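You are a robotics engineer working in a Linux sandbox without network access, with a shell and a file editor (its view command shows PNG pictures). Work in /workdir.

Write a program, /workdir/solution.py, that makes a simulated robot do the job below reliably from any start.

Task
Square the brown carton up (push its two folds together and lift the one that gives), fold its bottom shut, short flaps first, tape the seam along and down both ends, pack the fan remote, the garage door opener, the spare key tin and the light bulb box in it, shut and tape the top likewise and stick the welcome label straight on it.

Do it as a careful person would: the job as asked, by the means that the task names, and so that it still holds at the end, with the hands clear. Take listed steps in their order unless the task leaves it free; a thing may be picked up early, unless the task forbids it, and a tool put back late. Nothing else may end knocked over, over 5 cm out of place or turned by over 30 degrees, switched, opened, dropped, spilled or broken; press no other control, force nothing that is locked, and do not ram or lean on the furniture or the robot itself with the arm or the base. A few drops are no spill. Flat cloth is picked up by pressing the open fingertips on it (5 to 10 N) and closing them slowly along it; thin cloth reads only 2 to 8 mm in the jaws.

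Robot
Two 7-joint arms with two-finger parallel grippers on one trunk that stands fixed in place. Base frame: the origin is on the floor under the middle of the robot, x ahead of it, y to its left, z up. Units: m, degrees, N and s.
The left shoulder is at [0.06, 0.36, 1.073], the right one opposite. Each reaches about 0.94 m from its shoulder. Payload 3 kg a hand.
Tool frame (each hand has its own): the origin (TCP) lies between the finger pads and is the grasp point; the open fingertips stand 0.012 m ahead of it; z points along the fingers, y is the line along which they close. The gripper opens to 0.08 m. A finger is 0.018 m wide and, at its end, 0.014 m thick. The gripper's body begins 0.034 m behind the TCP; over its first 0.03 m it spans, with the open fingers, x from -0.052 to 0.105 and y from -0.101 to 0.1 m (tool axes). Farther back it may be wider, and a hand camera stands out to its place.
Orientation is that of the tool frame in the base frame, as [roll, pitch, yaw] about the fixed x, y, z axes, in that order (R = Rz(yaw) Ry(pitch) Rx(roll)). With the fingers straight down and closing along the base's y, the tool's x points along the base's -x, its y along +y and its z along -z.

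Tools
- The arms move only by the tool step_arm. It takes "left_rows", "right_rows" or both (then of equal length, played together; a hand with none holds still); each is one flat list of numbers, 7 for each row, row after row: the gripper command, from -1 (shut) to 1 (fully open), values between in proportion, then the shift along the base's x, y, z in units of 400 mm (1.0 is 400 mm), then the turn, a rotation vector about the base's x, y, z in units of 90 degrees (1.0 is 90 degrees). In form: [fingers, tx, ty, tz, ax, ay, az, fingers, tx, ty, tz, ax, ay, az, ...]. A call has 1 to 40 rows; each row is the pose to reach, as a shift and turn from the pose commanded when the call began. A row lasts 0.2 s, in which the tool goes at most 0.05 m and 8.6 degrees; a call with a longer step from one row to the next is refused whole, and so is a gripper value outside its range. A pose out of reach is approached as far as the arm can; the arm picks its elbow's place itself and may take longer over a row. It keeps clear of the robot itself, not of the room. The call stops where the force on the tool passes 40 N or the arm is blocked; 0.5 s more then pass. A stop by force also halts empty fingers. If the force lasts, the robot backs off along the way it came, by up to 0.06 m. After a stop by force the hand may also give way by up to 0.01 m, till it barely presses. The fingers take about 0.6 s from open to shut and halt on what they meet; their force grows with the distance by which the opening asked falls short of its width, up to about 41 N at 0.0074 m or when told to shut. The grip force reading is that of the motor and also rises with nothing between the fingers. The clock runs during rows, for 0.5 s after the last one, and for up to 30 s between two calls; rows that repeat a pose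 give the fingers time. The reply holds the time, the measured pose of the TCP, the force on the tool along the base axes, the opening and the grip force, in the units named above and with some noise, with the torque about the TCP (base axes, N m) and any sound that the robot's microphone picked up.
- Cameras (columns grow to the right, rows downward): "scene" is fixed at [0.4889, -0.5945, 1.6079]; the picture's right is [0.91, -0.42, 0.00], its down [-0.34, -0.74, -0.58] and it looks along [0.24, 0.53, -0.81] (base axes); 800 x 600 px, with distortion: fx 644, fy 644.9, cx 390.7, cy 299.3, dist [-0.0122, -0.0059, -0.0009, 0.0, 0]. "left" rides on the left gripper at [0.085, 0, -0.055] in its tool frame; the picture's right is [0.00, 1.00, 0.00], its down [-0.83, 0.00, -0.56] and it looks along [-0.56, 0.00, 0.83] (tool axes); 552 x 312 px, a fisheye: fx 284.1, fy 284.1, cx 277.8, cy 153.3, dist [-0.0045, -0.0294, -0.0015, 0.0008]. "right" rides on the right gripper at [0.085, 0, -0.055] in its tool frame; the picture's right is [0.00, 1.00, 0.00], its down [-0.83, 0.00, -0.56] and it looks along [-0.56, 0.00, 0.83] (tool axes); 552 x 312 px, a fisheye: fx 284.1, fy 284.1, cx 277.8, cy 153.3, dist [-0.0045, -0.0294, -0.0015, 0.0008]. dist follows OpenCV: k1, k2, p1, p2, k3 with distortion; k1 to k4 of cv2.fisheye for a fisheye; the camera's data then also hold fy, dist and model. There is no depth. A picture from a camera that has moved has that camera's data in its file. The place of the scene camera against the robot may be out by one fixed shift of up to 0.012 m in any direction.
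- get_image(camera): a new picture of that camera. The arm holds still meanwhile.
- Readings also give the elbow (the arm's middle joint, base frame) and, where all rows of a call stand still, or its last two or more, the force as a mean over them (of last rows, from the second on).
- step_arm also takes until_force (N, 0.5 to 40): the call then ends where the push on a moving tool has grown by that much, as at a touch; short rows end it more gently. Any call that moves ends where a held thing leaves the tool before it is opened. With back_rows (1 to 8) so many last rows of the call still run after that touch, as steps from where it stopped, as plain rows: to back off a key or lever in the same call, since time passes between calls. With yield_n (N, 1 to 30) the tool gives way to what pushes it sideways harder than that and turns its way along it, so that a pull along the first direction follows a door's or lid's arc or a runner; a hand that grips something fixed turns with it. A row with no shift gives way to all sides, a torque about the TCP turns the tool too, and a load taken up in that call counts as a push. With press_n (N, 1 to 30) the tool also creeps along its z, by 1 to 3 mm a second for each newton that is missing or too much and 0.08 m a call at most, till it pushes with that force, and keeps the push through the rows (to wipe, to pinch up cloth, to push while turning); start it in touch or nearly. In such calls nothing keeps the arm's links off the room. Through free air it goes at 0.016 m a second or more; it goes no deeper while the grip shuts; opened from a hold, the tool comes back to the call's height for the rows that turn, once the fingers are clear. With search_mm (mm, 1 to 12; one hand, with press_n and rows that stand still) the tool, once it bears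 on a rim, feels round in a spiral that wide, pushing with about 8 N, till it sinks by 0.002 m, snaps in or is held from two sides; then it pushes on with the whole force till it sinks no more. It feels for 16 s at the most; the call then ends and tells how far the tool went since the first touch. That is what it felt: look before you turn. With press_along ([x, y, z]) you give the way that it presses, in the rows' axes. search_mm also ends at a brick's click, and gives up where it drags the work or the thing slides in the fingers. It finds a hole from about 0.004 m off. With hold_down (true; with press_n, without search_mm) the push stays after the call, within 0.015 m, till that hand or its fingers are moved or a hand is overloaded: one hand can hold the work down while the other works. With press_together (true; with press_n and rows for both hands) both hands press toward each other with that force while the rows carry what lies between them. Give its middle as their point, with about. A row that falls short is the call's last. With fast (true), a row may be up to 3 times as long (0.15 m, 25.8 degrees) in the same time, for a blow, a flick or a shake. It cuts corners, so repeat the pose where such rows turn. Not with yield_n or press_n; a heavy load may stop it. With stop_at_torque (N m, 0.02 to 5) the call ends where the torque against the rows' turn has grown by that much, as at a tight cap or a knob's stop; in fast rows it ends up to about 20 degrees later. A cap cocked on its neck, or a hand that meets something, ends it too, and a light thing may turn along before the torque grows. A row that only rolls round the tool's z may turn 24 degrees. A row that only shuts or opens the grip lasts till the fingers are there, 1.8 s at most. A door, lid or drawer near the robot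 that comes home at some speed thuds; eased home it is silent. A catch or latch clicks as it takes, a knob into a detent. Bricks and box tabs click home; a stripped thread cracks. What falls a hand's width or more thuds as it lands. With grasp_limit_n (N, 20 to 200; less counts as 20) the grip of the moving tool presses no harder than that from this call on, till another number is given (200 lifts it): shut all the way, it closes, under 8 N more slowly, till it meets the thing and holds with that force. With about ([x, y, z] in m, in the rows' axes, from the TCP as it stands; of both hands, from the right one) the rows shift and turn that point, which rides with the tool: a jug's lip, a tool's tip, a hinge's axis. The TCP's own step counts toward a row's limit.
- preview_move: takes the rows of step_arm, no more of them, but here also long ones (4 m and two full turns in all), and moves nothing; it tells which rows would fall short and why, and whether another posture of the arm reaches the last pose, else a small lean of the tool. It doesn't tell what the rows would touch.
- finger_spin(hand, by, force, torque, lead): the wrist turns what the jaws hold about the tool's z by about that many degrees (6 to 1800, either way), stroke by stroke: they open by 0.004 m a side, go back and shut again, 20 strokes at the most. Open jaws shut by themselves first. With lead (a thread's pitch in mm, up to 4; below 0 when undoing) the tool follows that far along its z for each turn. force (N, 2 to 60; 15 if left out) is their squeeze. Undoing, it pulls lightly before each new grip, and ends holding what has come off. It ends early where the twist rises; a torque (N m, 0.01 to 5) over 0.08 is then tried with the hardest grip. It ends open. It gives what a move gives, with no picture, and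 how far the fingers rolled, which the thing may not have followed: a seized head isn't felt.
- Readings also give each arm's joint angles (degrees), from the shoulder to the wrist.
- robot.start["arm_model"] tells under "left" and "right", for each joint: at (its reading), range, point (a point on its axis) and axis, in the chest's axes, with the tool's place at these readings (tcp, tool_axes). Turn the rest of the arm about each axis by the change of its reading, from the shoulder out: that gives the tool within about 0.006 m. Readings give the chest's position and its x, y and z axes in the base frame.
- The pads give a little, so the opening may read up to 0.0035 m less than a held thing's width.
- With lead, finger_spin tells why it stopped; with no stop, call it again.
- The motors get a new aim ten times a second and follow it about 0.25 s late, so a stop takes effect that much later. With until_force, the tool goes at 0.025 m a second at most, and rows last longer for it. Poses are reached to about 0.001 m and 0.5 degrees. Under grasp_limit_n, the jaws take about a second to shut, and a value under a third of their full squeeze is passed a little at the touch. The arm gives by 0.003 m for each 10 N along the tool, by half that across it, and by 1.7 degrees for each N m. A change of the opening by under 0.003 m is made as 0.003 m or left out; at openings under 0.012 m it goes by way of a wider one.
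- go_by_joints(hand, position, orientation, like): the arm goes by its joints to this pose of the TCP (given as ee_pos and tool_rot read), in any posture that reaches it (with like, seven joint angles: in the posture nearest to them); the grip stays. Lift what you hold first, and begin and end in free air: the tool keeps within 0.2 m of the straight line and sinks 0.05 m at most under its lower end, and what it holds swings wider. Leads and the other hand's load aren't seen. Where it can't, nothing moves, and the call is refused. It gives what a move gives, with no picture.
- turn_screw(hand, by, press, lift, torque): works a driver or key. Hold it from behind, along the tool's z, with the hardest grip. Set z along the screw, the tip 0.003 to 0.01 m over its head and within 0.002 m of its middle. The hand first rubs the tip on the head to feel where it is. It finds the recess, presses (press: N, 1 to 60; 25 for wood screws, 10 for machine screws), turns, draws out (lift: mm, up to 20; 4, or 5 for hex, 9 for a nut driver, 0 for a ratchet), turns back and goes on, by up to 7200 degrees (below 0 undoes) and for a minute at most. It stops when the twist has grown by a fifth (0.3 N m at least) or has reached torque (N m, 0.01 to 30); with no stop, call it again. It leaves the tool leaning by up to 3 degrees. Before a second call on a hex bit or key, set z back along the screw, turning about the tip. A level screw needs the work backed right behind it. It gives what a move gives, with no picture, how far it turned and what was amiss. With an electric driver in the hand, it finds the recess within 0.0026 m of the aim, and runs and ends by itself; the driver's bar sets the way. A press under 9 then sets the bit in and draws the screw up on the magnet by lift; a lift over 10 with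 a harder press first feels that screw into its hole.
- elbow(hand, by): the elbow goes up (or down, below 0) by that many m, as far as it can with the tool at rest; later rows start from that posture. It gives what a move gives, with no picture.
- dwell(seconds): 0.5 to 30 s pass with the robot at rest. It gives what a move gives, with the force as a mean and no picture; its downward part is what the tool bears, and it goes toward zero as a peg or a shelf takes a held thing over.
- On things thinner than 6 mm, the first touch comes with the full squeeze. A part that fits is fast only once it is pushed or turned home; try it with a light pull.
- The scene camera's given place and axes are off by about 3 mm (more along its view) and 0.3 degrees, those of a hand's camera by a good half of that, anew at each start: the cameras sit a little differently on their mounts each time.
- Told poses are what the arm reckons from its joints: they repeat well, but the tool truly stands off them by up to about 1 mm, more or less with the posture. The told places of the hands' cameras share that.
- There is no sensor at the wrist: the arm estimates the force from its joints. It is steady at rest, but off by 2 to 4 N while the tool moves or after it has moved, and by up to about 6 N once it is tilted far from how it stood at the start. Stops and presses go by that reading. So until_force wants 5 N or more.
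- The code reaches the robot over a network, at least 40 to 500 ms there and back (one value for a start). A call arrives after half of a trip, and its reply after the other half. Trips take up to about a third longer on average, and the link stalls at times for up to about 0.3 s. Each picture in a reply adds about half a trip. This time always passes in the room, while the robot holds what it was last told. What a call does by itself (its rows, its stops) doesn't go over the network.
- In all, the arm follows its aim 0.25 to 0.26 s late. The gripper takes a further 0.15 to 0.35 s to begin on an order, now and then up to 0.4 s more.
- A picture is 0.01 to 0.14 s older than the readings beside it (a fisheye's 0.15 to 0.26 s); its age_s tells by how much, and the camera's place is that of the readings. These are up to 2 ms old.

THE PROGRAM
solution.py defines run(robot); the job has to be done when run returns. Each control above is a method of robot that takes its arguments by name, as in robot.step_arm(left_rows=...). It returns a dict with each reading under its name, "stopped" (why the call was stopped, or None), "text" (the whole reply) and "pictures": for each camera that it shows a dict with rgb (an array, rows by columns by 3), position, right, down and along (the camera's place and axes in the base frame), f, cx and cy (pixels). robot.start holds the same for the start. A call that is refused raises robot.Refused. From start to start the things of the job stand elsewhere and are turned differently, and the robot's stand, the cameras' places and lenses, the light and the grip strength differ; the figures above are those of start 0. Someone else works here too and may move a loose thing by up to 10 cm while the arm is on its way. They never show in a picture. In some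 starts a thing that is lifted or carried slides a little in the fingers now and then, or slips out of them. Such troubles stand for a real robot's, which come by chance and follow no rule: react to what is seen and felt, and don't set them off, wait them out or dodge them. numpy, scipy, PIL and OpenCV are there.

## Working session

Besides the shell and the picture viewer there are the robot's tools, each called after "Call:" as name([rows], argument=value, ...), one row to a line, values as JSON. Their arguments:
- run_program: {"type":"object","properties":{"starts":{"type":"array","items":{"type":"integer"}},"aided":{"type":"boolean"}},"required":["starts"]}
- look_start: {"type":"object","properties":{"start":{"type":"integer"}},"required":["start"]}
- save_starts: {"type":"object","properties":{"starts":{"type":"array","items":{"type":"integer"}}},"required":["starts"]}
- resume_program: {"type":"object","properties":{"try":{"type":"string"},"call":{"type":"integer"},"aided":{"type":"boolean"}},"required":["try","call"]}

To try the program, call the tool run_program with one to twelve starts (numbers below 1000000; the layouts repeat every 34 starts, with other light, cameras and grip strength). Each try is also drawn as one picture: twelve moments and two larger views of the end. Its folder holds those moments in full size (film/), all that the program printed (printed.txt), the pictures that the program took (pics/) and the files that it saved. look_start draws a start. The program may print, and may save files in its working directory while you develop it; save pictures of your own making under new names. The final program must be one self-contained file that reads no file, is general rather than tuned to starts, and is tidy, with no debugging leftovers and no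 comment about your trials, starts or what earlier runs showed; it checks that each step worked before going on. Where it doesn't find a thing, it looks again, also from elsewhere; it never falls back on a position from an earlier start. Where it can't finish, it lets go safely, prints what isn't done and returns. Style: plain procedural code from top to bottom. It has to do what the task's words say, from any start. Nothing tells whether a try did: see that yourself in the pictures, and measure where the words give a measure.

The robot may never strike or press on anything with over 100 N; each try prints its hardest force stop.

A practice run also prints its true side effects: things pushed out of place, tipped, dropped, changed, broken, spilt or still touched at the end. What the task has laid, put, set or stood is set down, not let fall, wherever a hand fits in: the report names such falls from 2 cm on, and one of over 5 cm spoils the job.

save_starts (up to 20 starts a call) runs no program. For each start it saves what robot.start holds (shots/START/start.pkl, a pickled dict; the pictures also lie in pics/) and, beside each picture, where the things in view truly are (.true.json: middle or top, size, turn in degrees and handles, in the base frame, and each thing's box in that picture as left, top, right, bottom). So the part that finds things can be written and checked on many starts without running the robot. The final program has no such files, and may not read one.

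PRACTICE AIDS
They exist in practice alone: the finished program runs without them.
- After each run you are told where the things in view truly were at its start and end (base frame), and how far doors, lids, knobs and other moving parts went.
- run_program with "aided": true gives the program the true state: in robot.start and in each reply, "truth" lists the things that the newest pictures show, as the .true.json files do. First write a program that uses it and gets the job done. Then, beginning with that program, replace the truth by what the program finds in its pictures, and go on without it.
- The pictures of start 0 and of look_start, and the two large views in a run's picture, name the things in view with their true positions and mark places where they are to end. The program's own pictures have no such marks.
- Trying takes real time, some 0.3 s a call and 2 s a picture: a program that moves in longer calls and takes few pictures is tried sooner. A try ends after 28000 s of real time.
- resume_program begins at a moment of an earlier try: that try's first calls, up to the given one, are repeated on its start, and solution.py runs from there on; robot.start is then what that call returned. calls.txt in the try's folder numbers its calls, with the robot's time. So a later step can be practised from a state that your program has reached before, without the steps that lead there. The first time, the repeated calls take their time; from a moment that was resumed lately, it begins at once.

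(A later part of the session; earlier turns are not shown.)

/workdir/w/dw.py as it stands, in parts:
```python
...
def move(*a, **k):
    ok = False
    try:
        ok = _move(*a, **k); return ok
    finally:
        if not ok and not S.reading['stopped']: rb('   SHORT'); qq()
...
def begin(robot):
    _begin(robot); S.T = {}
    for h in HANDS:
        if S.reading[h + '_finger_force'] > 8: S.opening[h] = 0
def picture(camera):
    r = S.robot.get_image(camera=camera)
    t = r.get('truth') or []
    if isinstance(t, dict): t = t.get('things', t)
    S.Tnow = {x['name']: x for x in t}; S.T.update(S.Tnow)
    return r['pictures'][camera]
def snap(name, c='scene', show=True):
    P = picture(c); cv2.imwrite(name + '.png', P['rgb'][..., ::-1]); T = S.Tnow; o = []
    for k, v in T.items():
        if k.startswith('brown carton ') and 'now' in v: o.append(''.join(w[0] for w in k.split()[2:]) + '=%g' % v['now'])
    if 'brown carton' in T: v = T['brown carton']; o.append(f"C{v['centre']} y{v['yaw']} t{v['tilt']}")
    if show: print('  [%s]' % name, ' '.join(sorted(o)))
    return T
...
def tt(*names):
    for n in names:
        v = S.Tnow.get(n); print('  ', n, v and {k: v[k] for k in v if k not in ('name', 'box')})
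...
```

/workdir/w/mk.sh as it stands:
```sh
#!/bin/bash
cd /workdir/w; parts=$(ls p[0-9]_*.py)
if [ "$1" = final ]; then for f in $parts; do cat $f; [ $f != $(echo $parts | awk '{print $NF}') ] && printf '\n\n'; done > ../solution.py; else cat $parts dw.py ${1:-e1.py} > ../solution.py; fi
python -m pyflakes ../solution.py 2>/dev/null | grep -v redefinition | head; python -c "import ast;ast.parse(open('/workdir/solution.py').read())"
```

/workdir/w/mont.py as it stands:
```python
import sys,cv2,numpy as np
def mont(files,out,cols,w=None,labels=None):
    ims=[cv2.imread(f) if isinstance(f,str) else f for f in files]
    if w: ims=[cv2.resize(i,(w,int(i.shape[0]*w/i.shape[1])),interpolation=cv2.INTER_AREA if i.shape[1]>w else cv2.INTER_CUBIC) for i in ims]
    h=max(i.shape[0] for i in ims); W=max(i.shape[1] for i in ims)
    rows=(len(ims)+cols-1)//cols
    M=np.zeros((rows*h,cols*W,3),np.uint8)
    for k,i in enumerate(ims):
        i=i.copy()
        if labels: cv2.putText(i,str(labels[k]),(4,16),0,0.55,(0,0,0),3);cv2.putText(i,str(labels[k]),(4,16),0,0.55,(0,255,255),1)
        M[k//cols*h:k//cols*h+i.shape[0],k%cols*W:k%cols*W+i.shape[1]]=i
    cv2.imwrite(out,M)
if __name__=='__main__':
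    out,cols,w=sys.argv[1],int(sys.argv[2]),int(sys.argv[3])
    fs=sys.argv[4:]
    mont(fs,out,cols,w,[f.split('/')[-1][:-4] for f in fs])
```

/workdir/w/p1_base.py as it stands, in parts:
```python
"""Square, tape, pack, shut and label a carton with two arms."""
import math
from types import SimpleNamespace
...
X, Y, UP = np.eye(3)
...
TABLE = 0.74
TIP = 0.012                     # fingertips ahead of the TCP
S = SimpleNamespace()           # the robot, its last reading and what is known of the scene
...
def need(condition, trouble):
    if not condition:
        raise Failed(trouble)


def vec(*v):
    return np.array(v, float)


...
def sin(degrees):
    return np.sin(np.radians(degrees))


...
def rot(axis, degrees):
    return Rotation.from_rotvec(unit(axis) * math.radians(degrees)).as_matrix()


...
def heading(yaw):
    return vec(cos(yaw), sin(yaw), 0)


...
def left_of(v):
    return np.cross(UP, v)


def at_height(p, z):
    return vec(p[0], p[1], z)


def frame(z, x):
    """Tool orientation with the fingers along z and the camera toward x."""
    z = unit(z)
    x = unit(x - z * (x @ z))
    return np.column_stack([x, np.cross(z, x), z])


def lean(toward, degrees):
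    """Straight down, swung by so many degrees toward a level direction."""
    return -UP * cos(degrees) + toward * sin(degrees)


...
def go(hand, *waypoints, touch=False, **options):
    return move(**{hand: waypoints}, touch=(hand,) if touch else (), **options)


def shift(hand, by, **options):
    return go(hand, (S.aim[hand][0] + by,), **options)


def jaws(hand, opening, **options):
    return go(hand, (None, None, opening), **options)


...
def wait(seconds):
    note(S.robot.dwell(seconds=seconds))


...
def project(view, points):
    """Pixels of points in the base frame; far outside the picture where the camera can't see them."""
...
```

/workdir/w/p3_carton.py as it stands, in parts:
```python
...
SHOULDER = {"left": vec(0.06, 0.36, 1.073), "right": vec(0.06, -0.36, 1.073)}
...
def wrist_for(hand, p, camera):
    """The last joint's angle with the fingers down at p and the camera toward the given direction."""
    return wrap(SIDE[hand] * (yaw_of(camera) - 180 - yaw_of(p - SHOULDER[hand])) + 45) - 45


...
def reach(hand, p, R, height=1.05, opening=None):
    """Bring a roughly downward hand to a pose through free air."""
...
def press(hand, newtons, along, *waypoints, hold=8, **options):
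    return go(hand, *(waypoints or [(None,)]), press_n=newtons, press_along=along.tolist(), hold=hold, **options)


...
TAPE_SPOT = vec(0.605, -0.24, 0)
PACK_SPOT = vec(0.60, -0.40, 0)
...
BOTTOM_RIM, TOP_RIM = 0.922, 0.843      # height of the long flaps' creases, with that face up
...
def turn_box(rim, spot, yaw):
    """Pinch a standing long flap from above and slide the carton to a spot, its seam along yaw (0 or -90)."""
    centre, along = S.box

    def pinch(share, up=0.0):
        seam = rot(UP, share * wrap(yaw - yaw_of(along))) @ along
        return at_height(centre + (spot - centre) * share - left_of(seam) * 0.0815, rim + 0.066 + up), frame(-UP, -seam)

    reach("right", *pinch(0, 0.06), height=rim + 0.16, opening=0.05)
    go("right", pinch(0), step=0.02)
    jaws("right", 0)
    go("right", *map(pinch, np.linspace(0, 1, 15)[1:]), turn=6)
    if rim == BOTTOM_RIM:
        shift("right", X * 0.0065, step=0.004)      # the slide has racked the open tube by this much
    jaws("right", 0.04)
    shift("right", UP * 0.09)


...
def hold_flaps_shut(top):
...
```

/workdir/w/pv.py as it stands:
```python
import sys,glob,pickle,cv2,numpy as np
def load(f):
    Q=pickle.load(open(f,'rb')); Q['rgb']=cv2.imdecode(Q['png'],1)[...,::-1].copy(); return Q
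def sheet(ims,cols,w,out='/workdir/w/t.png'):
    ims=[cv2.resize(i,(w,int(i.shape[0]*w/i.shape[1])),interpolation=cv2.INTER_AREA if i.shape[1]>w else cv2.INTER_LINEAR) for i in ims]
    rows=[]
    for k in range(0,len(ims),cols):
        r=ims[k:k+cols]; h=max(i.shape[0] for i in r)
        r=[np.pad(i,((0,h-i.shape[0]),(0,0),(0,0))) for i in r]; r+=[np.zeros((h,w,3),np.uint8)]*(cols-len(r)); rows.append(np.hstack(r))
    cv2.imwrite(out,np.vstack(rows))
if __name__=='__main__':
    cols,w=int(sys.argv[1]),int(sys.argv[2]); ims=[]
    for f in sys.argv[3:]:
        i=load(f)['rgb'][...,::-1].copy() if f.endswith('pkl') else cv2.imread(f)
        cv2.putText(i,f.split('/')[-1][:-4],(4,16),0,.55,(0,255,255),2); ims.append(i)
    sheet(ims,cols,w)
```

View /workdir/w/t.png

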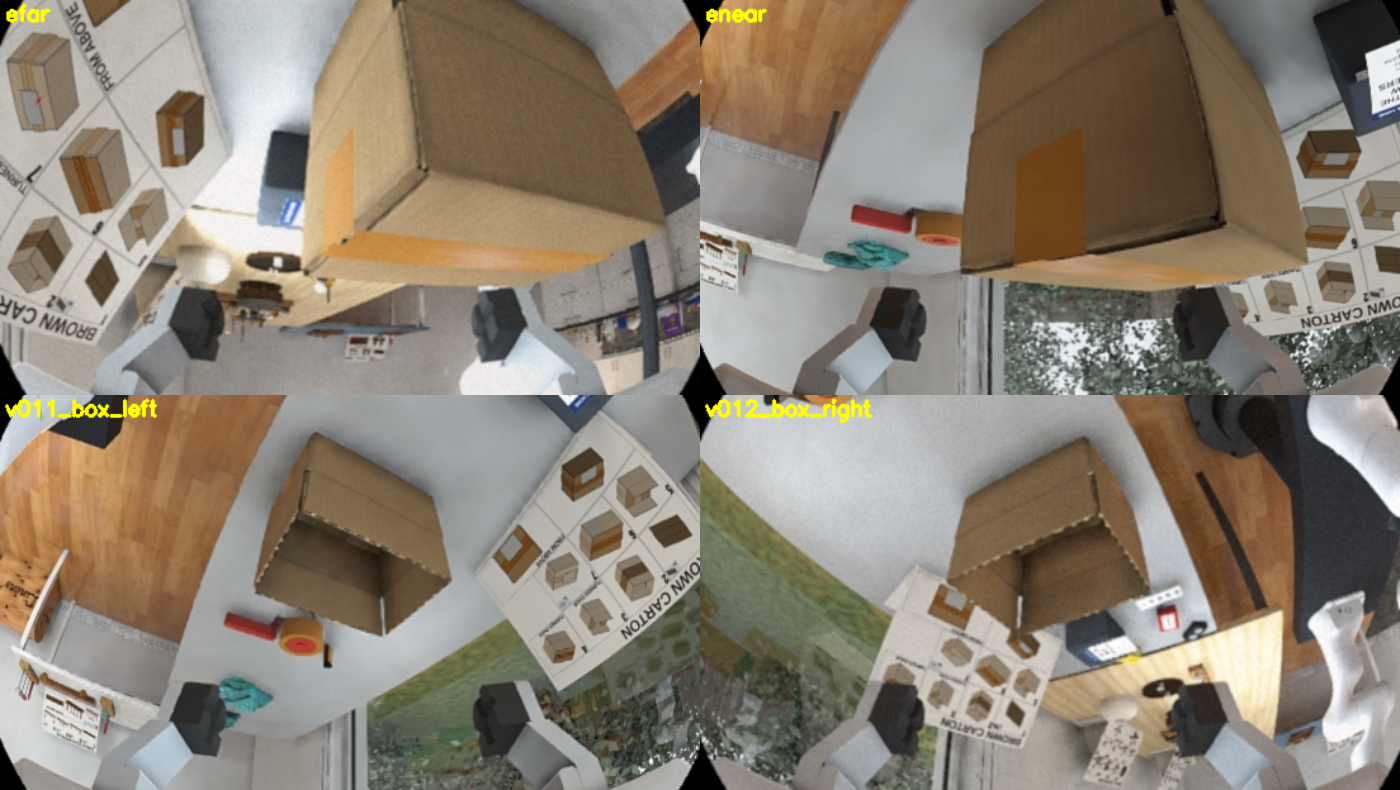

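```bash
cd /workdir/w; cat > e1.py <<'E'
def run(robot):
    begin(robot); S.box=centre,along=vec(.6005,-.3226,0),heading(-89); spot=TAPE_SPOT; rim=BOTTOM_RIM
    def pinch(share, up=0.0):
        seam = rot(UP, share * 89) @ along
        return at_height(centre + (spot - centre) * min(1,share) - left_of(seam) * 0.0815, rim + 0.066 + up), frame(-UP, -seam)
    reach("right", *pinch(0, 0.06), height=rim + 0.16, opening=0.05)
    go("right", pinch(0), step=0.02)
    jaws("right", 0); snap('a','left')
    for k in (.03,.1,.5,1,1.1,1.07,1.04,1,.9):
        go("right", pinch(k), turn=4, step=.01); print(k,end=''); snap('a','left')
    wait(10); snap('a','left')
    jaws("right", 0.04); snap('a','left')
E
./mk.sh
```

```text
(no output)
```

Call:
resume_program(try="053_start2", call=68, aided=true)

```text
start 2: the program ran to its end; ended at 191 s after 26 calls; force stops 0; side effects: none; picture: runs/058_start2/film.png
truly, at the start (base frame, m): brown carton middle [0.665, -0.216, 0.742], turned -78.0 degrees; fan remote middle [0.522, -0.069, 0.75], turned -178.0 degrees; brown carton inside top [0.621, -0.225, 0.823], turned -78.0 degrees; garage door opener middle [0.482, 0.134, 0.75], turned -131.0 degrees; spare key tin middle [0.53, 0.03, 0.752], turned 79.0 degrees; light bulb box middle [0.679, 0.117, 0.759], turned 123.0 degrees; welcome label middle [0.673, -0.016, 0.815], turned -89.0 degrees; brown carton back bottom flap middle [0.607, -0.391, 0.751], turned to 0.0 degrees (shut 90.0, open 0.0); brown carton front bottom flap middle [0.575, -0.235, 0.742], turned to 0.0 degrees (shut 90.0, open 0.0); brown carton left bottom flap middle [0.573, -0.204, 0.748], turned to 0.0 degrees (shut 90.0, open 0.0); brown carton right bottom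 flap middle [0.617, -0.42, 0.745], turned to -0.0 degrees (shut 90.0, open 0.0); brown carton back wall middle [0.697, -0.373, 0.751], turned to 178.0 degrees (shut 90.0, open 0.0); brown carton left wall middle [0.659, -0.187, 0.748], turned to 2.0 degrees (shut 90.0, open 0.0); label feeder middle [0.699, -0.016, 0.777], turned -89.0 degrees; brown carton right wall middle [0.703, -0.403, 0.745], turned to 2.0 degrees (shut 90.0, open 0.0)
truly, at the end (base frame, m): brown carton middle [0.593, -0.33, 0.871], turned -9.0 degrees; fan remote middle [0.522, -0.069, 0.75], turned -178.0 degrees; brown carton inside top [0.605, -0.249, 0.916], turned -9.0 degrees; garage door opener middle [0.482, 0.134, 0.75], turned -131.0 degrees; spare key tin middle [0.53, 0.03, 0.752], turned 79.0 degrees; light bulb box middle [0.679, 0.117, 0.759], turned 123.0 degrees; welcome label middle [0.673, -0.016, 0.815], turned -89.0 degrees; brown carton front bottom flap middle [0.593, -0.33, 0.963], turned to -0.1 degrees (shut 90.0, open 0.0); brown carton left bottom flap middle [0.538, -0.24, 0.918], turned to 90.6 degrees (shut 90.0, open 0.0); brown carton right bottom flap middle [0.679, -0.258, 0.918], turned to 90.6 degrees (shut 90.0, open 0.0); brown carton back bottom flap middle [0.624, -0.169, 0.963], turned to 0.0 degrees (shut 90.0, open 0.0); brown carton left wall middle [0.498, -0.232, 0.871], turned to 87.6 degrees (shut 90.0, open 0.0); brown carton right wall middle [0.719, -0.266, 0.871], turned to 87.6 degrees (shut 90.0, open 0.0); brown carton back wall middle [0.624, -0.169, 0.871], turned to 92.4 degrees (shut 90.0, open 0.0); brown carton front top flap middle [0.593, -0.33, 0.78], turned to 0.1 degrees (shut 90.0, open 0.0); brown carton left top flap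 middle [0.498, -0.232, 0.784], turned to 0.0 degrees (shut 90.0, open 0.0)
truly, parts that move: brown carton back bottom flap turns from 90 (shut) to 0 (open) degrees: 0 at the start, 0 to 0 on the way, 0 at the end; brown carton front bottom flap turns from 90 (shut) to 0 (open) degrees: 0 at the start, -0.5 to 0.2 on the way, -0.1 at the end; brown carton left bottom flap turns from 90 (shut) to 0 (open) degrees: 0 at the start, 0 to 90.7 on the way, 90.6 at the end; brown carton right bottom flap turns from 90 (shut) to 0 (open) degrees: -0 at the start, -0 to 90.7 on the way, 90.6 at the end; brown carton back wall turns from 90 (shut) to 0 (open) degrees: 178 at the start, 90.8 to 178 on the way, 92.4 at the end; brown carton left wall turns from 90 (shut) to 0 (open) degrees: 2 at the start, 2 to 89.2 on the way, 87.6 at the end; brown carton right wall turns from 90 (shut) to 0 (open) degrees: 2 at the start, 2 to 89.2 on the way, 87.6 at the end; brown carton left top flap turns from 90 (shut) to 0 (open) degrees: 0 at the start, 0 to 0 on the way, 0 at the end
  [a] C[0.519, -0.324, 0.871] y-89.0 t90 bbf=0 bw=90.8 fbf=0.2 ftf=0.6 lbf=90.7 ltf=0 lw=89.2 rbf=90.7 rw=89.2
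0.03  [a] C[0.519, -0.326, 0.871] y-86.0 t90 bbf=0 bw=92.2 fbf=-0 ftf=0.5 lbf=90.6 ltf=0 lw=87.8 rbf=90.6 rw=87.8
0.1  [a] C[0.521, -0.329, 0.872] y-80.0 t90 bbf=0 bw=92.4 fbf=-0.3 ftf=0.5 lbf=90.6 ltf=0 lw=87.6 rbf=90.6 rw=87.6
0.5  [a] C[0.547, -0.339, 0.872] y-45.0 t90 bbf=0 bw=92.4 fbf=-0.5 ftf=0.5 lbf=90.6 ltf=0 lw=87.6 rbf=90.6 rw=87.6
1  [a] C[0.605, -0.322, 0.871] y0.0 t90 bbf=0 bw=92.4 fbf=-0.1 ftf=0.5 lbf=90.6 ltf=0 lw=87.6 rbf=90.6 rw=87.6
1.1  [a] C[0.618, -0.321, 0.872] y9.0 t90 bbf=0 bw=92.4 fbf=-0.1 ftf=0.5 lbf=90.6 ltf=0 lw=87.6 rbf=90.6 rw=87.6
1.07  [a] C[0.615, -0.321, 0.872] y7.0 t90 bbf=0 bw=92.4 fbf=-0.2 ftf=0.5 lbf=90.6 ltf=0 lw=87.6 rbf=90.6 rw=87.6
1.04  [a] C[0.611, -0.321, 0.872] y3.0 t90 bbf=0 bw=92.4 fbf=-0.1 ftf=0.5 lbf=90.6 ltf=0 lw=87.6 rbf=90.6 rw=87.6
1  [a] C[0.605, -0.322, 0.872] y0.0 t90 bbf=0 bw=92.4 fbf=-0.1 ftf=0.5 lbf=90.6 ltf=0 lw=87.6 rbf=90.6 rw=87.6
0.9  [a] C[0.592, -0.33, 0.871] y-9.0 t90 bbf=0 bw=92.4 fbf=-0.1 ftf=0.2 lbf=90.6 ltf=0 lw=87.6 rbf=90.6 rw=87.6
  [a] C[0.593, -0.33, 0.871] y-9.0 t90 bbf=0 bw=92.4 fbf=-0.1 ftf=0.1 lbf=90.6 ltf=0 lw=87.6 rbf=90.6 rw=87.6
  [a] C[0.593, -0.33, 0.871] y-9.0 t90 bbf=0 bw=92.4 fbf=-0.1 ftf=0.1 lbf=90.6 ltf=0 lw=87.6 rbf=90.6 rw=87.6
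```

```bash
cd /workdir/runs; for r in 023 025 026 027 028 029 030 037 040 046; do echo "== $r"; grep -o "\[[a-z0-9]*\].*\(bw\|lw\)=[0-9.]*" ${r}_start19/printed.txt | sed -E 's/ [a-z]tf=[-0-9.]*//g' | cut -c1-150 | (head -2; echo ..; tail -3); done
```

```text
== 023
[s0] C[0.61, -0.281, 0.871] y0.0 t90 bbf=0 bw=92.4 fbf=-0.3 lbf=93.7 lw=87.6
..
== 025
[nr] C[0.609, -0.281, 0.871] y0.0 t90 bbf=0 bw=92.4 fbf=39.7 lbf=90.5 lw=87.6
[fr] C[0.609, -0.281, 0.871] y0.0 t90 bbf=39.7 bw=92.4 fbf=39.6 lbf=90.5 lw=87.6
..
== 026
[a] C[0.582, -0.278, 0.871] y0.0 t90 bbf=90.3 bw=92.4 fbf=90.3 lbf=90.5 lw=87.6
[b] C[0.582, -0.278, 0.871] y0.0 t90 bbf=90.3 bw=92.4 fbf=90.3 lbf=90.5 lw=87.6
..
== 027
[b] C[0.581, -0.279, 0.871] y0.0 t90 bbf=88.6 bw=92.4
[c] C[0.581, -0.279, 0.871] y1.0 t90 bbf=88.9 bw=90.7
..
== 028
[a] C[0.571, -0.279, 0.871] y1.0 t90 bbf=90.3 bw=90
[b] C[0.571, -0.279, 0.871] y1.0 t90 bbf=90.3 bw=90 fbf=90.2 lbf=90.4 lw=90
..
== 029
[a] C[0.571, -0.279, 0.871] y1.0 t90 bbf=90.3 bw=90 fbf=90.2 lbf=90.4 lw=90
[b] C[0.571, -0.279, 0.871] y1.0 t90 bbf=90.3 bw=90 fbf=90.2 lbf=90.4 lw=90
..
== 030
[b] C[0.571, -0.279, 0.871] y1.0 t90 bbf=90.3 bw=90 fbf=90.2 lbf=90.4 lw=90
[c0] C[0.57, -0.279, 0.871] y1.0 t90 bbf=90.3 bw=90 fbf=90.2 lbf=90.4 lw=90
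..
== 037
[s] C[0.619, -0.28, 0.871] y1.0 t90 bbf=90.3 bw=90 fbf=90.2 lbf=90.4 lw=90
[a] C[0.619, -0.28, 0.871] y1.0 t90 bbf=90.3 bw=90.1 fbf=90.1 lbf=90.4 lw=89.9
..
== 040
[b] C[0.64, -0.279, 0.853] y90.0 t90 bbf=90.3 bw=90.1 fbf=90.1 lbf=90 lw=89.9
[d] C[0.601, -0.279, 0.792] y-179.0 t90 bw=90
..
== 046
..
```

```bash
cd /workdir/w; python - <<'E'
s=open('p3_carton.py').read()
s=s.replace('''    if rim == BOTTOM_RIM:
        shift("right", X * 0.0065, step=0.004)      # the slide has racked the open tube by this much
''','')
open('p3_carton.py','w').write(s)
E
cat > e1.py <<'E'
def run(robot):
    begin(robot); S.box=centre,along=vec(.607,-.2395,0),X
    hold_flaps_shut(.924); snap('a')
    p,R=S.aim['left']; tip=p+R[:,2]*TIP
    for a in (3,6,9,12,15):
        Q=rot(UP,a)@R
        press('left',20,-UP,(tip-Q[:,2]*TIP,Q),turn=3,hold=3,hold_down=True); print(a,end=''); snap('a'); tt('brown carton back wall')
    wait(10); snap('a','left')
E
./mk.sh
```

```text
(no output)
```

Call:
resume_program(try="053_start2", call=106, aided=true)

```text
start 2: the program ran to its end; ended at 267 s after 18 calls; force stops 0; side effects: ho carton back bottom is still touched; ho carton front bottom is still touched; ho gun is still touched; picture: runs/059_start2/film.png
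truly, at the start (base frame, m): brown carton middle [0.665, -0.216, 0.742], turned -78.0 degrees; fan remote middle [0.522, -0.069, 0.75], turned -178.0 degrees; brown carton inside top [0.621, -0.225, 0.823], turned -78.0 degrees; garage door opener middle [0.482, 0.134, 0.75], turned -131.0 degrees; spare key tin middle [0.53, 0.03, 0.752], turned 79.0 degrees; light bulb box middle [0.679, 0.117, 0.759], turned 123.0 degrees; welcome label middle [0.673, -0.016, 0.815], turned -89.0 degrees; brown carton back bottom flap middle [0.607, -0.391, 0.751], turned to 0.0 degrees (shut 90.0, open 0.0); brown carton front bottom flap middle [0.575, -0.235, 0.742], turned to 0.0 degrees (shut 90.0, open 0.0); brown carton left bottom flap middle [0.573, -0.204, 0.748], turned to 0.0 degrees (shut 90.0, open 0.0); brown carton right bottom flap middle [0.617, -0.42, 0.745], turned to -0.0 degrees (shut 90.0, open 0.0); brown carton back wall middle [0.697, -0.373, 0.751], turned to 178.0 degrees (shut 90.0, open 0.0); brown carton left wall middle [0.659, -0.187, 0.748], turned to 2.0 degrees (shut 90.0, open 0.0); label feeder middle [0.699, -0.016, 0.777], turned -89.0 degrees; brown carton right wall middle [0.703, -0.403, 0.745], turned to 2.0 degrees (shut 90.0, open 0.0)
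truly, at the end (base frame, m): brown carton middle [0.606, -0.324, 0.871], turned -1.0 degrees; brown carton inside top [0.607, -0.242, 0.916], turned -1.0 degrees; garage door opener middle [0.482, 0.134, 0.75], turned -131.0 degrees; spare key tin middle [0.53, 0.03, 0.752], turned 79.0 degrees; light bulb box middle [0.679, 0.117, 0.759], turned 123.0 degrees; welcome label middle [0.673, -0.016, 0.815], turned -89.0 degrees; brown carton left bottom flap middle [0.536, -0.241, 0.918], turned to 90.5 degrees (shut 90.0, open 0.0); red tape gun middle [0.659, -0.8, 0.83], turned 0.0 degrees; brown carton front bottom flap middle [0.606, -0.283, 0.922], turned to 90.3 degrees (shut 90.0, open 0.0); brown carton back bottom flap middle [0.609, -0.201, 0.922], turned to 90.3 degrees (shut 90.0, open 0.0); brown carton left wall middle [0.496, -0.24, 0.871], turned to 89.4 degrees (shut 90.0, open 0.0); brown carton back wall middle [0.61, -0.16, 0.871], turned to 90.6 degrees (shut 90.0, open 0.0); brown carton right bottom flap middle [0.679, -0.242, 0.918], turned to 90.5 degrees (shut 90.0, open 0.0); brown carton left top flap middle [0.496, -0.24, 0.784], turned to 0.0 degrees (shut 90.0, open 0.0); brown carton front top flap middle [0.606, -0.322, 0.78], turned to 2.6 degrees (shut 90.0, open 0.0); brown carton right wall middle [0.719, -0.243, 0.871], turned to 89.4 degrees (shut 90.0, open 0.0)
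truly, parts that move: brown carton back bottom flap turns from 90 (shut) to 0 (open) degrees: 0 at the start, 0 to 90.3 on the way, 90.3 at the end; brown carton front bottom flap turns from 90 (shut) to 0 (open) degrees: 0 at the start, 0 to 90.3 on the way, 90.3 at the end; brown carton left bottom flap turns from 90 (shut) to 0 (open) degrees: 0 at the start, 0 to 90.5 on the way, 90.5 at the end; brown carton right bottom flap turns from 90 (shut) to 0 (open) degrees: -0 at the start, -0 to 90.5 on the way, 90.5 at the end; brown carton back wall turns from 90 (shut) to 0 (open) degrees: 178 at the start, 90.6 to 178 on the way, 90.6 at the end; brown carton left wall turns from 90 (shut) to 0 (open) degrees: 2 at the start, 2 to 89.4 on the way, 89.4 at the end; brown carton right wall turns from 90 (shut) to 0 (open) degrees: 2 at the start, 2 to 89.4 on the way, 89.4 at the end; brown carton left top flap turns from 90 (shut) to 0 (open) degrees: 0 at the start, 0 to 0 on the way, 0 at the end
down t241 |l [0.545, -0.241, 0.954] F[1.6, -0.3, 11.8] w0.0794
shut t246 |l [0.545, -0.241, 0.94] F[1.6, 0.3, 21.2] w0.0276
  [a] C[0.606, -0.32, 0.871] y0.0 t90 bbf=90.3 bw=92.4 fbf=90.3 ftf=1.6 lbf=90.4 ltf=0 lw=87.6 rbf=90.5
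3  [a] C[0.606, -0.321, 0.871] y0.0 t90 bbf=90.3 bw=92.3 fbf=90.3 ftf=2.1 lbf=90.4 ltf=0 lw=87.7 rbf=90.5
   brown carton back wall {'centre': [0.612, -0.158, 0.871], 'moves': 'turns', 'axis': [0.0, 0.0, 1.0], 'pivot': [0.722, -0.16, 0.871], 'now': 92.3, 'shut_open': [90.0, 0.0]}
6  [a] C[0.606, -0.321, 0.871] y0.0 t90 bbf=90.3 bw=92 fbf=90.3 ftf=1.8 lbf=90.4 ltf=0 lw=88 rbf=90.5
   brown carton back wall {'centre': [0.612, -0.157, 0.871], 'moves': 'turns', 'axis': [0.0, 0.0, 1.0], 'pivot': [0.722, -0.16, 0.871], 'now': 92.0, 'shut_open': [90.0, 0.0]}
9  [a] C[0.606, -0.321, 0.871] y-1.0 t90 bbf=90.3 bw=91.6 fbf=90.3 ftf=1.5 lbf=90.4 ltf=0 lw=88.4 rbf=90.5
   brown carton back wall {'centre': [0.612, -0.158, 0.871], 'moves': 'turns', 'axis': [0.0, 0.0, 1.0], 'pivot': [0.722, -0.161, 0.871], 'now': 91.6, 'shut_open': [90.0, 0.0]}
12  [a] C[0.606, -0.322, 0.871] y-1.0 t90 bbf=90.3 bw=91.1 fbf=90.3 ftf=2 lbf=90.4 ltf=0 lw=88.9 rbf=90.5
   brown carton back wall {'centre': [0.611, -0.159, 0.871], 'moves': 'turns', 'axis': [0.0, 0.0, 1.0], 'pivot': [0.721, -0.162, 0.872], 'now': 91.1, 'shut_open': [90.0, 0.0]}
15  [a] C[0.606, -0.323, 0.871] y-1.0 t90 bbf=90.3 bw=90.7 fbf=90.3 ftf=2.7 lbf=90.4 ltf=0 lw=89.3 rbf=90.5
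   brown carton back wall {'centre': [0.61, -0.16, 0.871], 'moves': 'turns', 'axis': [0.0, 0.0, 1.0], 'pivot': [0.72, -0.163, 0.872], 'now': 90.7, 'shut_open': [90.0, 0.0]}
  [a] C[0.606, -0.324, 0.871] y-1.0 t90 bbf=90.3 bw=90.6 fbf=90.3 ftf=2.6 lbf=90.5 ltf=0 lw=89.4 rbf=90.5 rw=89.4
```

```bash
cd /workdir/w
cat dev.py; cat k2.py | head -40; python - <<'E'
import json
T=json.load(open('/workdir/shots/2/pics/'+sorted(f for f in __import__('os').listdir('/workdir/shots/2/pics') if 'scene' in f and 'true' in f)[0]))
for t in (T if isinstance(T,list) else T.get('things')): 
    if not t['name'].startswith('brown carton '): print(t)
E
```

```text
import os,sys; sys.path.insert(0,"/workdir/w")
for f in('lib0','geo','kin'):
    p=f'/workdir/w/{f}.py'
    if os.path.exists(p): exec(open(p).read())
from mont import mont
def start(s): return pickle.load(open(f'/workdir/shots/{s}/start.pkl','rb'))
def tru(s):
    T={}
    for c in ['scene','left','right']:
        for t in json.load(open(f'/workdir/shots/{s}/pics/000_{c}.true.json'))['things']: T[t['name']]=t
    return T
def load(f):
    if f.endswith('.pkl'): return pickle.load(open(f,'rb'))
    P={k:(A(v) if isinstance(v,list) else v) for k,v in json.load(open(f[:-4]+'.json')).items()}
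    P['rgb']=cv2.imread(f[:-4]+'.png')[...,::-1].copy(); return P
np.set_printoptions(precision=4,suppress=True,linewidth=160)
def margins(arm,L,n=12,seed=0):
    rng=np.random.default_rng(seed); best=None
    for k in range(n):
        q=rng.uniform(arm.lo,arm.hi)*.7+.15*(arm.lo+arm.hi) if k else arm.q0
        Q=[];ok=True
        for p,R,*_ in L:
            q,e=arm.ik(A(p,float),R,q,it=80); Q.append(q); ok&=e<2e-3
            if not ok: break
        if ok:
            Q=A(Q); m=np.degrees(np.minimum(Q-arm.lo,arm.hi-Q).min())
            if k==0: print('   from home',round(m),np.degrees(Q[0]).round(),np.degrees(Q[-1]).round())
            if best is None or m>best[0]: best=(m,Q)
    print('   best     ',None if best is None else f"{round(best[0])} {np.degrees(best[1][0]).round()} {np.degrees(best[1][-1]).round()}")

def flat(s):
    """true centre and yaw of the flat carton"""
    T=tru(s)
    if 'brown carton' in T:
        v=T['brown carton']; return dict(centre=A(v['centre'])+Rz(v['yaw'])@[.08,0,0],yaw=v['yaw'])
    v=T['brown carton back wall']; a=-A(v['axis']); yaw=math.degrees(math.atan2(a[1],a[0]))-90
    return dict(centre=A(v['centre'])-Rz(yaw)@[.08,0,0],yaw=yaw)
exec(open('/workdir/w/dev.py').read())
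W=400;H=300
im=np.full((6*H,6*W//1,3),255,np.uint8)
def rect(c,size,yaw):
    Q=Rz(yaw); return A([A(c)+Q@[sx*size[0]/2,sy*size[1]/2,0] for sx,sy in((1,1),(1,-1),(-1,-1),(-1,1))])
for s in range(34):
    T=tru(s); o=A([(s%6)*W,(s//6)*H])
    px=lambda P:(o+np.stack([(0.4-A(P)[...,1])*330,(1.1-A(P)[...,0])*330+20],-1)).astype(np.int32)
    for y in np.arange(-.7,.41,.1): cv2.line(im,px([0.35,y]).tolist(),px([1.05,y]).tolist(),(150,150,255) if abs(y)<.01 else (225,225,225),1)
    for x in np.arange(.4,1.01,.1): cv2.line(im,px([x,-.75]).tolist(),px([x,.4]).tolist(),(150,150,255) if abs(x-.6)<.01 else (225,225,225),1)
    for k,col in(('fan remote',(160,160,160)),('garage door opener',(0,0,0)),('spare key tin',(0,0,220)),('light bulb box',(0,200,220)),('welcome label',(200,80,0)),('label feeder',(120,0,0)),('red tape gun',(0,100,255)),('carton leaflet',(0,160,0))):
        if k in T:
            v=T[k]; r=rect(v['centre'],v['size'],v['yaw']); cv2.polylines(im,[px(r)],True,col,2)
    v=flat(s); c=v['centre']; cv2.polylines(im,[px(rect(c,(.38,.26),v['yaw']))],True,(40,90,140),2)
    cv2.putText(im,str(s),(o+[5,30]).tolist(),0,0.9,(0,0,0),2)
cv2.imwrite('/workdir/w/t.png',cv2.resize(im,None,fx=.8,fy=.8,interpolation=cv2.INTER_AREA))
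{'name': 'brown carton', 'centre': [0.665, -0.216, 0.742], 'size': [0.22, 0.101, 0.004], 'yaw': -78.0, 'tilt': 0, 'foot_top_z': [0.74, 0.743]}
{'name': 'fan remote', 'centre': [0.522, -0.069, 0.75], 'size': [0.105, 0.04, 0.02], 'yaw': -178.0, 'tilt': 0, 'foot_top_z': [0.74, 0.76], 'box': [209, 251, 281, 300]}
{'name': 'garage door opener', 'centre': [0.482, 0.134, 0.75], 'size': [0.07, 0.045, 0.02], 'yaw': -131.0, 'tilt': 0, 'foot_top_z': [0.74, 0.76], 'box': [164, 158, 205, 202]}
{'name': 'spare key tin', 'centre': [0.53, 0.03, 0.752], 'size': [0.08, 0.05, 0.024], 'yaw': 79.0, 'tilt': 0, 'foot_top_z': [0.74, 0.764], 'box': [210, 194, 248, 248]}
{'name': 'light bulb box', 'centre': [0.679, 0.117, 0.759], 'size': [0.085, 0.038, 0.038], 'yaw': 123.0, 'tilt': 0, 'foot_top_z': [0.74, 0.778], 'box': [277, 123, 336, 165]}
{'name': 'welcome label', 'centre': [0.673, -0.016, 0.815], 'size': [0.076, 0.114, 0.0], 'yaw': -89.0, 'tilt': 0, 'foot_top_z': [0.814, 0.816], 'box': [281, 159, 374, 222]}
{'name': 'label feeder', 'centre': [0.699, -0.016, 0.777], 'size': [0.12, 0.118, 0.075], 'yaw': -89.0, 'tilt': 0, 'foot_top_z': [0.74, 0.815], 'box': [294, 145, 398, 256]}
```

```bash
cd /workdir/w; cat > p4_pack.py <<'E'
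# ---------------------------------------------------------------- packing

RELAY_SPOT = vec(0.59, -0.20, 0)
CARTON_FLOOR = 0.747

# In the order of packing: size, place across the carton, height above its floor, side of the hand's camera.
# They make a narrow pile in the middle, which leaves room for the short flaps to be bent in.
ITEMS = {
    "spare key tin": (vec(0.080, 0.050, 0.024), -0.039, 0.0, 1),
    "garage door opener": (vec(0.070, 0.045, 0.020), 0.043, 0.0, -1),
    "fan remote": (vec(0.105, 0.040, 0.020), -0.021, 0.024, 1),
    "light bulb box": (vec(0.085, 0.038, 0.038), -0.021, 0.044, 1),
}


def block(low, high, spacing=0.007):
    """Points that fill a block."""
    axes = [np.linspace(a, b, 1 + math.ceil((b - a) / spacing)) for a, b in zip(low, high)]
    return np.stack(np.meshgrid(*axes), -1).reshape(-1, 3)


def hand_points(opening):
    """Points on the fingers, the gripper's body and its camera, in the tool frame."""
    finger = np.vstack([block((-0.009, 0, -0.008), (0.009, 0.014, TIP)), block((-0.01, 0, -0.034), (0.01, 0.027, -0.012))])
    finger += Y * opening / 2
    return np.vstack([finger, finger * (1, -1, 1), block((-0.032, -0.101, -0.09), (0.032, 0.101, -0.034), 0.014),
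                      block((-0.052, -0.045, -0.09), (0.11, 0.045, -0.034), 0.014)])


def obstacles(besides):
    """What stands on the table, each as its middle, direction and size."""
    label, away = S.label
    things = [(label + away * 0.025, away, vec(0.118, 0.12, 0.075)), (label, away, vec(0.114, 0.076, 0.076))]
    return things + [(*place, ITEMS[name][0]) for name, place in S.items.items() if name != besides]


def clearance(points, things):
    least = 1.0
    for centre, along, size in things:
        d = points - at_height(centre, TABLE)
        outside = np.column_stack([abs(d @ along) - size[0] / 2, abs(d @ left_of(along)) - size[1] / 2, d[:, 2] - size[2]])
        least = min(least, (np.linalg.norm(np.maximum(outside, 0), axis=1) + np.minimum(outside.max(1), 0)).min())
    return least


def best_grip(name):
    """The left hand's pose and opening that take an item across its width with most room around, and that room."""
    (centre, along), size, things = S.items[name], ITEMS[name][0], obstacles(name)
    options = []
    for camera, tilt, slide, gap in itertools.product((along, -along), (0, 15, -15, 30, -30, 45), (0, -0.17, 0.17, -0.3, 0.3), (0.012, 0.006)):
        R = frame(lean(camera, tilt), camera)
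        p = at_height(centre + along * slide * size[0], TABLE + size[2] / 2 + 0.006)
        opening = size[1] + 2 * gap
        points = p + hand_points(opening) @ R.T
        if -195 < wrist_for("left", p, camera) < 105 and points[:, 2].min() > TABLE + 0.002:
            room = clearance(points, things)
            options.append((min(room, gap) - abs(tilt) * 4e-5 - abs(slide) * 0.006, room, p, R, opening))
    return max(options, key=lambda option: option[0])[1:]
E
sed -i 's/^import math$/import itertools\nimport math/' p1_base.py
cat > off.py <<'E'
import glob,json,pickle,sys,time
for f in sorted(glob.glob('/workdir/w/p[0-9]_*.py')): exec(compile(open(f).read(),f,'exec'))
np.set_printoptions(precision=4,suppress=True,linewidth=170)
def start(s): return pickle.load(open(f'/workdir/shots/{s}/start.pkl','rb'))
def tru(s):
    T={}
    for c in ['scene','left','right']:
        for t in json.load(open(f'/workdir/shots/{s}/pics/000_{c}.true.json'))['things']: T[t['name']]=t
    return T
def load(f):
    Q=pickle.load(open(f,'rb')); Q['rgb']=cv2.imdecode(Q['png'],1)[...,::-1].copy(); return Q
def sheet(ims,cols,w,out='/workdir/w/t.png'):
    ims=[cv2.resize(i,(w,int(i.shape[0]*w/i.shape[1])),interpolation=cv2.INTER_AREA if i.shape[1]>w else cv2.INTER_LINEAR) for i in ims]
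    rows=[]
    for k in range(0,len(ims),cols):
        r=ims[k:k+cols]; h=max(i.shape[0] for i in r)
        r=[np.pad(i,((0,h-i.shape[0]),(0,0),(0,0))) for i in r]; r+=[np.zeros((h,w,3),np.uint8)]*(cols-len(r)); rows.append(np.hstack(r))
    cv2.imwrite(out,np.vstack(rows))
E
cat > k4.py <<'E'
exec(open('/workdir/w/off.py').read())
for s in range(34):
    T=tru(s)
    S.items={n:(at_height(T[n]['centre'],0),heading(T[n]['yaw'])) for n in ITEMS if n in T}
    if 'welcome label' not in T: print(s,'no label'); continue
    v=T['welcome label']; S.label=at_height(v['centre'],0),heading(v['yaw']+90); o=[]
    for n in list(S.items):
        room,p,R,op=best_grip(n); c,a=S.items[n]; sz=ITEMS[n][0]
        body=at_height(c,TABLE)+block(-sz/2*(1,1,0),sz/2*(1,1,0))@np.array([a,left_of(a),UP])
        own=clearance(body,obstacles(n)[1:2])
        tilt=round(math.degrees(math.asin(-R[2,0]*-1)))
        if room<.011 or own<.005 or tilt: o.append(f"{n.split()[-1]}: room {room*1e3:.0f} tilt {tilt} gap {(op-sz[1])*500:.0f} own {own*1e3:.0f}")
        del S.items[n]
    print(s,' | '.join(o))
E
time python k4.py
```

```text
0 box: room -9 tilt -15 gap 12 own 24
1 tin: room 15 tilt 45 gap 12 own 9
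2 tin: room -9 tilt -15 gap 12 own 60 | box: room 14 tilt -15 gap 12 own 49
3 tin: room 14 tilt 30 gap 12 own 64 | opener: room -4 tilt 15 gap 12 own 44 | box: room 14 tilt 45 gap 12 own 20
4 tin: room -4 tilt 45 gap 6 own -1 | remote: room 2 tilt 15 gap 12 own 73
5 tin: room 14 tilt 45 gap 12 own 7
6 tin: room 9 tilt 0 gap 12 own 74
7 tin: room 10 tilt 45 gap 12 own -1
8 box: room 7 tilt 45 gap 12 own 64
9 
10 remote: room -4 tilt 0 gap 6 own 134
11 box: room 15 tilt -15 gap 12 own 14
12 
13 
14 tin: room 9 tilt -15 gap 12 own 2 | box: room 8 tilt -15 gap 12 own 35
15 
16 opener: room -10 tilt 15 gap 12 own 77 | box: room 7 tilt -15 gap 12 own 2
17 
18 
19 box: room -10 tilt -15 gap 12 own 55
20 tin: room 19 tilt -15 gap 12 own 9 | opener: room 8 tilt 0 gap 12 own 38
21 tin: room 8 tilt 0 gap 12 own 85 | box: room -3 tilt 45 gap 12 own 46
22 
23 tin: room 18 tilt 45 gap 12 own -2 | box: room 8 tilt 45 gap 12 own 34
24 
25 
26 
27 tin: room 11 tilt 0 gap 12 own 30
28 tin: room 12 tilt 15 gap 12 own 107
29 box: room 17 tilt -15 gap 12 own 16
30 
31 opener: room 12 tilt 15 gap 12 own 159
32 tin: room -19 tilt 45 gap 6 own 4
33 opener: room 0 tilt 15 gap 12 own 49
real	0m8.192s
user	0m8.116s
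sys	0m0.087s
```

```bash
cd /workdir/w; python - <<'E'
s=open('p4_pack.py').read()
i=s.index('def obstacles(')
s=s[:i]+'''def obstacles(besides=None):
    """What stands on the table, each as its middle, direction and size."""
    label, away = S.label
    things = [(label + away * 0.025, away, vec(0.118, 0.12, 0.075)), (label, away, vec(0.114, 0.076, 0.076)),
              (vec(0.95, -0.25, 0), X, vec(0.22, 0.6, 0.4)), (PACK_SPOT, X, vec(0.24, 0.18, 0.19))]
    return things + [(*place, ITEMS[name][0]) for name, place in S.items.items() if name != besides]


def clearance(points, things):
    least = 1.0
    for centre, along, size in things:
        d = points - at_height(centre, TABLE)
        outside = np.column_stack([abs(d @ along) - size[0] / 2, abs(d @ left_of(along)) - size[1] / 2, d[:, 2] - size[2]])
        least = min(least, (np.linalg.norm(np.maximum(outside, 0), axis=1) + np.minimum(outside.max(1), 0)).min())
    return least


def item_points(name, centre, along):
    half = ITEMS[name][0] / 2
    return at_height(centre, TABLE + half[2]) + block(-half, half, 0.012) @ np.array([along, left_of(along), UP])


def in_left_reach(p, R):
    return -190 < wrist_for("left", p, R[:, 0]) < 100 and 0.36 < np.linalg.norm(p - R[:, 2] * 0.23 - SHOULDER["left"]) < 0.79


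def best_grip(name, centre, along):
    """The left hand's grip across an item's width that has most room around it: that room, the pose, the opening."""
    size, things = ITEMS[name][0], obstacles(name)
    opening = size[1] + 0.022
    hand, best = hand_points(opening), (-1.0, -1.0, None, None, opening)
    for tilt, slide, camera in itertools.product((0, 15, -15, 30), (0, -0.15, 0.15, -0.27, 0.27), (along, -along)):
        R = frame(lean(camera, tilt), camera)
        p = at_height(centre + along * slide * size[0], TABLE + size[2] / 2 + 0.007)
        awkward = abs(tilt) * 1e-4 + abs(slide) * 0.01
        if in_left_reach(p, R) and best[0] < 0.012 - awkward:
            room = clearance(p + hand @ R.T, things)
            best = max(best, (min(room, 0.012) - awkward, room, p, R, opening), key=lambda option: option[0])
    own = clearance(item_points(name, centre, along), things[:2])
    return min(best[1], own + 0.002), *best[2:]


def best_slide(name):
    """Where to press on a hemmed-in item with shut fingertips, and where to slide it so that it can be gripped."""
    (centre, along), size, things = S.items[name], ITEMS[name][0], obstacles(name)
    hand, body = hand_points(0), item_points(name, centre, along)
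    presses = []
    for yaw, tilt, slide in itertools.product(range(0, 360, 15), (0, 20, 35), (0, -0.2, 0.2)):
        R = frame(lean(heading(yaw), tilt), heading(yaw))
        p = at_height(centre + along * slide * size[0], TABLE + size[2] + 0.009 * sin(tilt)) - R[:, 2] * TIP
        if in_left_reach(p, R):
            presses.append((min(clearance(p + hand @ R.T, things), 0.015) - tilt * 1e-4 - abs(slide) * 0.01, p, R))
    presses = sorted(presses, key=lambda option: -option[0])[:6]
    options, tight = [], min(0.008, clearance(body, things) - 0.001)
    for distance, yaw in itertools.product((0.03, 0.055, 0.085, 0.12), range(0, 360, 20)):
        by = heading(yaw) * distance
        shares = np.linspace(0, 1, 6)[1:]
        if (centre + by)[0] > min(centre[0], 0.55) and clearance(np.vstack([body + by * k for k in shares]), things) > tight:
            room = best_grip(name, centre + by, along)[0]
            for score, p, R in presses:
                swept = clearance(np.vstack([p + by * k + hand @ R.T for k in shares[::2]]), things)
                options.append((3 * min(score, swept) + min(room, 0.016) - distance * 0.03, min(score, swept), room, p, R, by))
    need(options, f"the {name} is hemmed in")
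    return max(options, key=lambda option: option[0])[1:]
'''
open('p4_pack.py','w').write(s)
E
cat > k4.py <<'E'
exec(open('/workdir/w/off.py').read())
for s in range(34):
    T=tru(s)
    S.items={n:(at_height(T[n]['centre'],0),heading(T[n]['yaw'])) for n in ITEMS if n in T}
    v=T['welcome label']; S.label=at_height(v['centre'],0),heading(v['yaw']+90); o=[]
    for n in list(S.items):
        room,p,R,op=best_grip(n,*S.items[n])
        if room<.007:
            t=time.time()
            try:
                c,r2,p,R,by=best_slide(n)
                o.append(f"{n.split()[-1]}: room {room*1e3:.0f} -> press {c*1e3:.0f} tilt {math.degrees(math.asin(R[2,0])):.0f} by {by[:2].round(2)} room {r2*1e3:.0f} {time.time()-t:.0f}s")
            except Failed as e: o.append(str(e))
        del S.items[n]
    if o: print(s,' | '.join(o))
E
time python k4.py
```

```text
0 box: room -11 -> press 13 tilt 20 by [0.01 0.05] room 16 1s
2 tin: room -12 -> press 15 tilt 0 by [0.04 0.07] room 11 1s
3 tin: room -1000 -> press -35 tilt 35 by [-0.11  0.04] room 12 1s | opener: room 4 -> press 15 tilt 0 by [-0.02  0.02] room 17 1s
4 tin: room -7 -> press 12 tilt 35 by [-0.04 -0.07] room 24 1s | remote: room 3 -> press 15 tilt 0 by [0.01 0.05] room 26 1s
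5 tin: room -3 -> press 13 tilt 20 by [-0.03  0.01] room 16 1s
7 tin: room -6 -> press 12 tilt 35 by [-0.05 -0.02] room 15 1s
8 box: room -5 -> press 13 tilt 0 by [-0.03  0.01] room 20 1s
10 remote: room -9 -> press 15 tilt 0 by [0.04 0.07] room 21 1s
14 tin: room 5 -> press 12 tilt 35 by [-0.04 -0.07] room 23 1s | box: room 6 -> press 12 tilt 35 by [0.01 0.03] room 20 0s
15 tin: room -1000 -> press -106 tilt 35 by [-0.11  0.04] room -38 1s
16 opener: room -8 -> press 13 tilt 0 by [0.04 0.04] room 19 1s | box: room 4 -> press 13 tilt 20 by [-0.01  0.03] room 17 1s
17 box: room -1 -> press 15 tilt 0 by [0.02 0.03] room 18 1s
19 box: room -10 -> press 15 tilt 0 by [-0.01  0.05] room 18 1s
20 opener: room 6 -> press 12 tilt 0 by [0.06 0.1 ] room 34 1s
21 tin: room 6 -> press 15 tilt 0 by [-0.03  0.01] room 16 1s | box: room -16 -> press 13 tilt 0 by [-0.03  0.05] room 15 1s
23 tin: room 0 -> press 13 tilt 20 by [0.01 0.03] room 17 1s | box: room -83 -> press -68 tilt 35 by [-0.09 -0.08] room 9 0s
32 tin: room -23 -> press 12 tilt 35 by [-0.06 -0.1 ] room 15 1s
real	0m19.954s
user	0m19.982s
sys	0m0.075s
```

```bash
cd /workdir/w; python - <<'E'
exec(open('/workdir/w/off.py').read())
for s,n in((3,'spare key tin'),(15,'spare key tin'),(23,'light bulb box'),(17,'light bulb box'),(8,'light bulb box')):
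    T=tru(s); print(s,T[n]['centre'],T[n]['yaw'],T['label feeder']['centre'] if 'label feeder' in T else '')
P=np.array([tru(s)[n]['centre'] for s in range(34) for n in ITEMS if n in tru(s)]); print(P.min(0),P.max(0)); print(P[np.argsort(-P[:,0])[:8]])
B=[(s,tru(s)['carton leaflet']) for s in range(34) if 'carton leaflet' in tru(s)]
print(len(B)); 
for s,b in B[:34]: print(s,b['centre'],b['size'],b['yaw'],b['tilt'],end=' | ')
print(set(k for s in range(34) for k in tru(s) if not k.startswith('brown')))
E
```

```text
3 [0.808, -0.154, 0.752] 42.0 
15 [0.885, -0.036, 0.752] -104.0 
23 [0.855, -0.076, 0.759] -22.0 [0.831, 0.03, 0.777]
17 [0.738, 0.046, 0.759] -87.0 
8 [0.713, 0.216, 0.759] -176.0 
[ 0.465 -0.154  0.75 ] [0.885 0.256 0.759]
[[ 0.885 -0.036  0.752]
 [ 0.855 -0.076  0.759]
 [ 0.845  0.229  0.75 ]
 [ 0.826  0.192  0.759]
 [ 0.808 -0.154  0.752]
 [ 0.8    0.178  0.759]
 [ 0.775  0.055  0.752]
 [ 0.769  0.256  0.75 ]]
0
{'spare key tin', 'globe bulb', 'red tape gun', 'welcome label', 'light bulb box', 'label feeder', 'finial nut', 'fan remote', 'center post', 'garage door opener'}
```

```bash
cd /workdir/w; python - <<'E'
exec(open('/workdir/w/off.py').read())
ims=[]
for s in (3,15,23,17,8,32):
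    P=start(s)['pictures']['scene']; im=P['rgb'][...,::-1].copy()
    for x in np.arange(.5,1.01,.1):
        q=project(P,np.array([[x,y,TABLE] for y in np.linspace(-.6,.4,20)])); cv2.polylines(im,[q.astype(np.int32)],False,(0,0,255) if abs(x-.8)<.01 else (255,100,0),1)
    for y in np.arange(-.6,.41,.2):
        q=project(P,np.array([[x,y,TABLE] for x in np.linspace(.5,1,20)])); cv2.polylines(im,[q.astype(np.int32)],False,(0,0,255) if abs(y)<.01 else (255,100,0),1)
    cv2.putText(im,str(s),(5,40),0,1.3,(0,255,255),3); ims.append(im)
sheet(ims,3,560)
E
```

```text
(no output)
```

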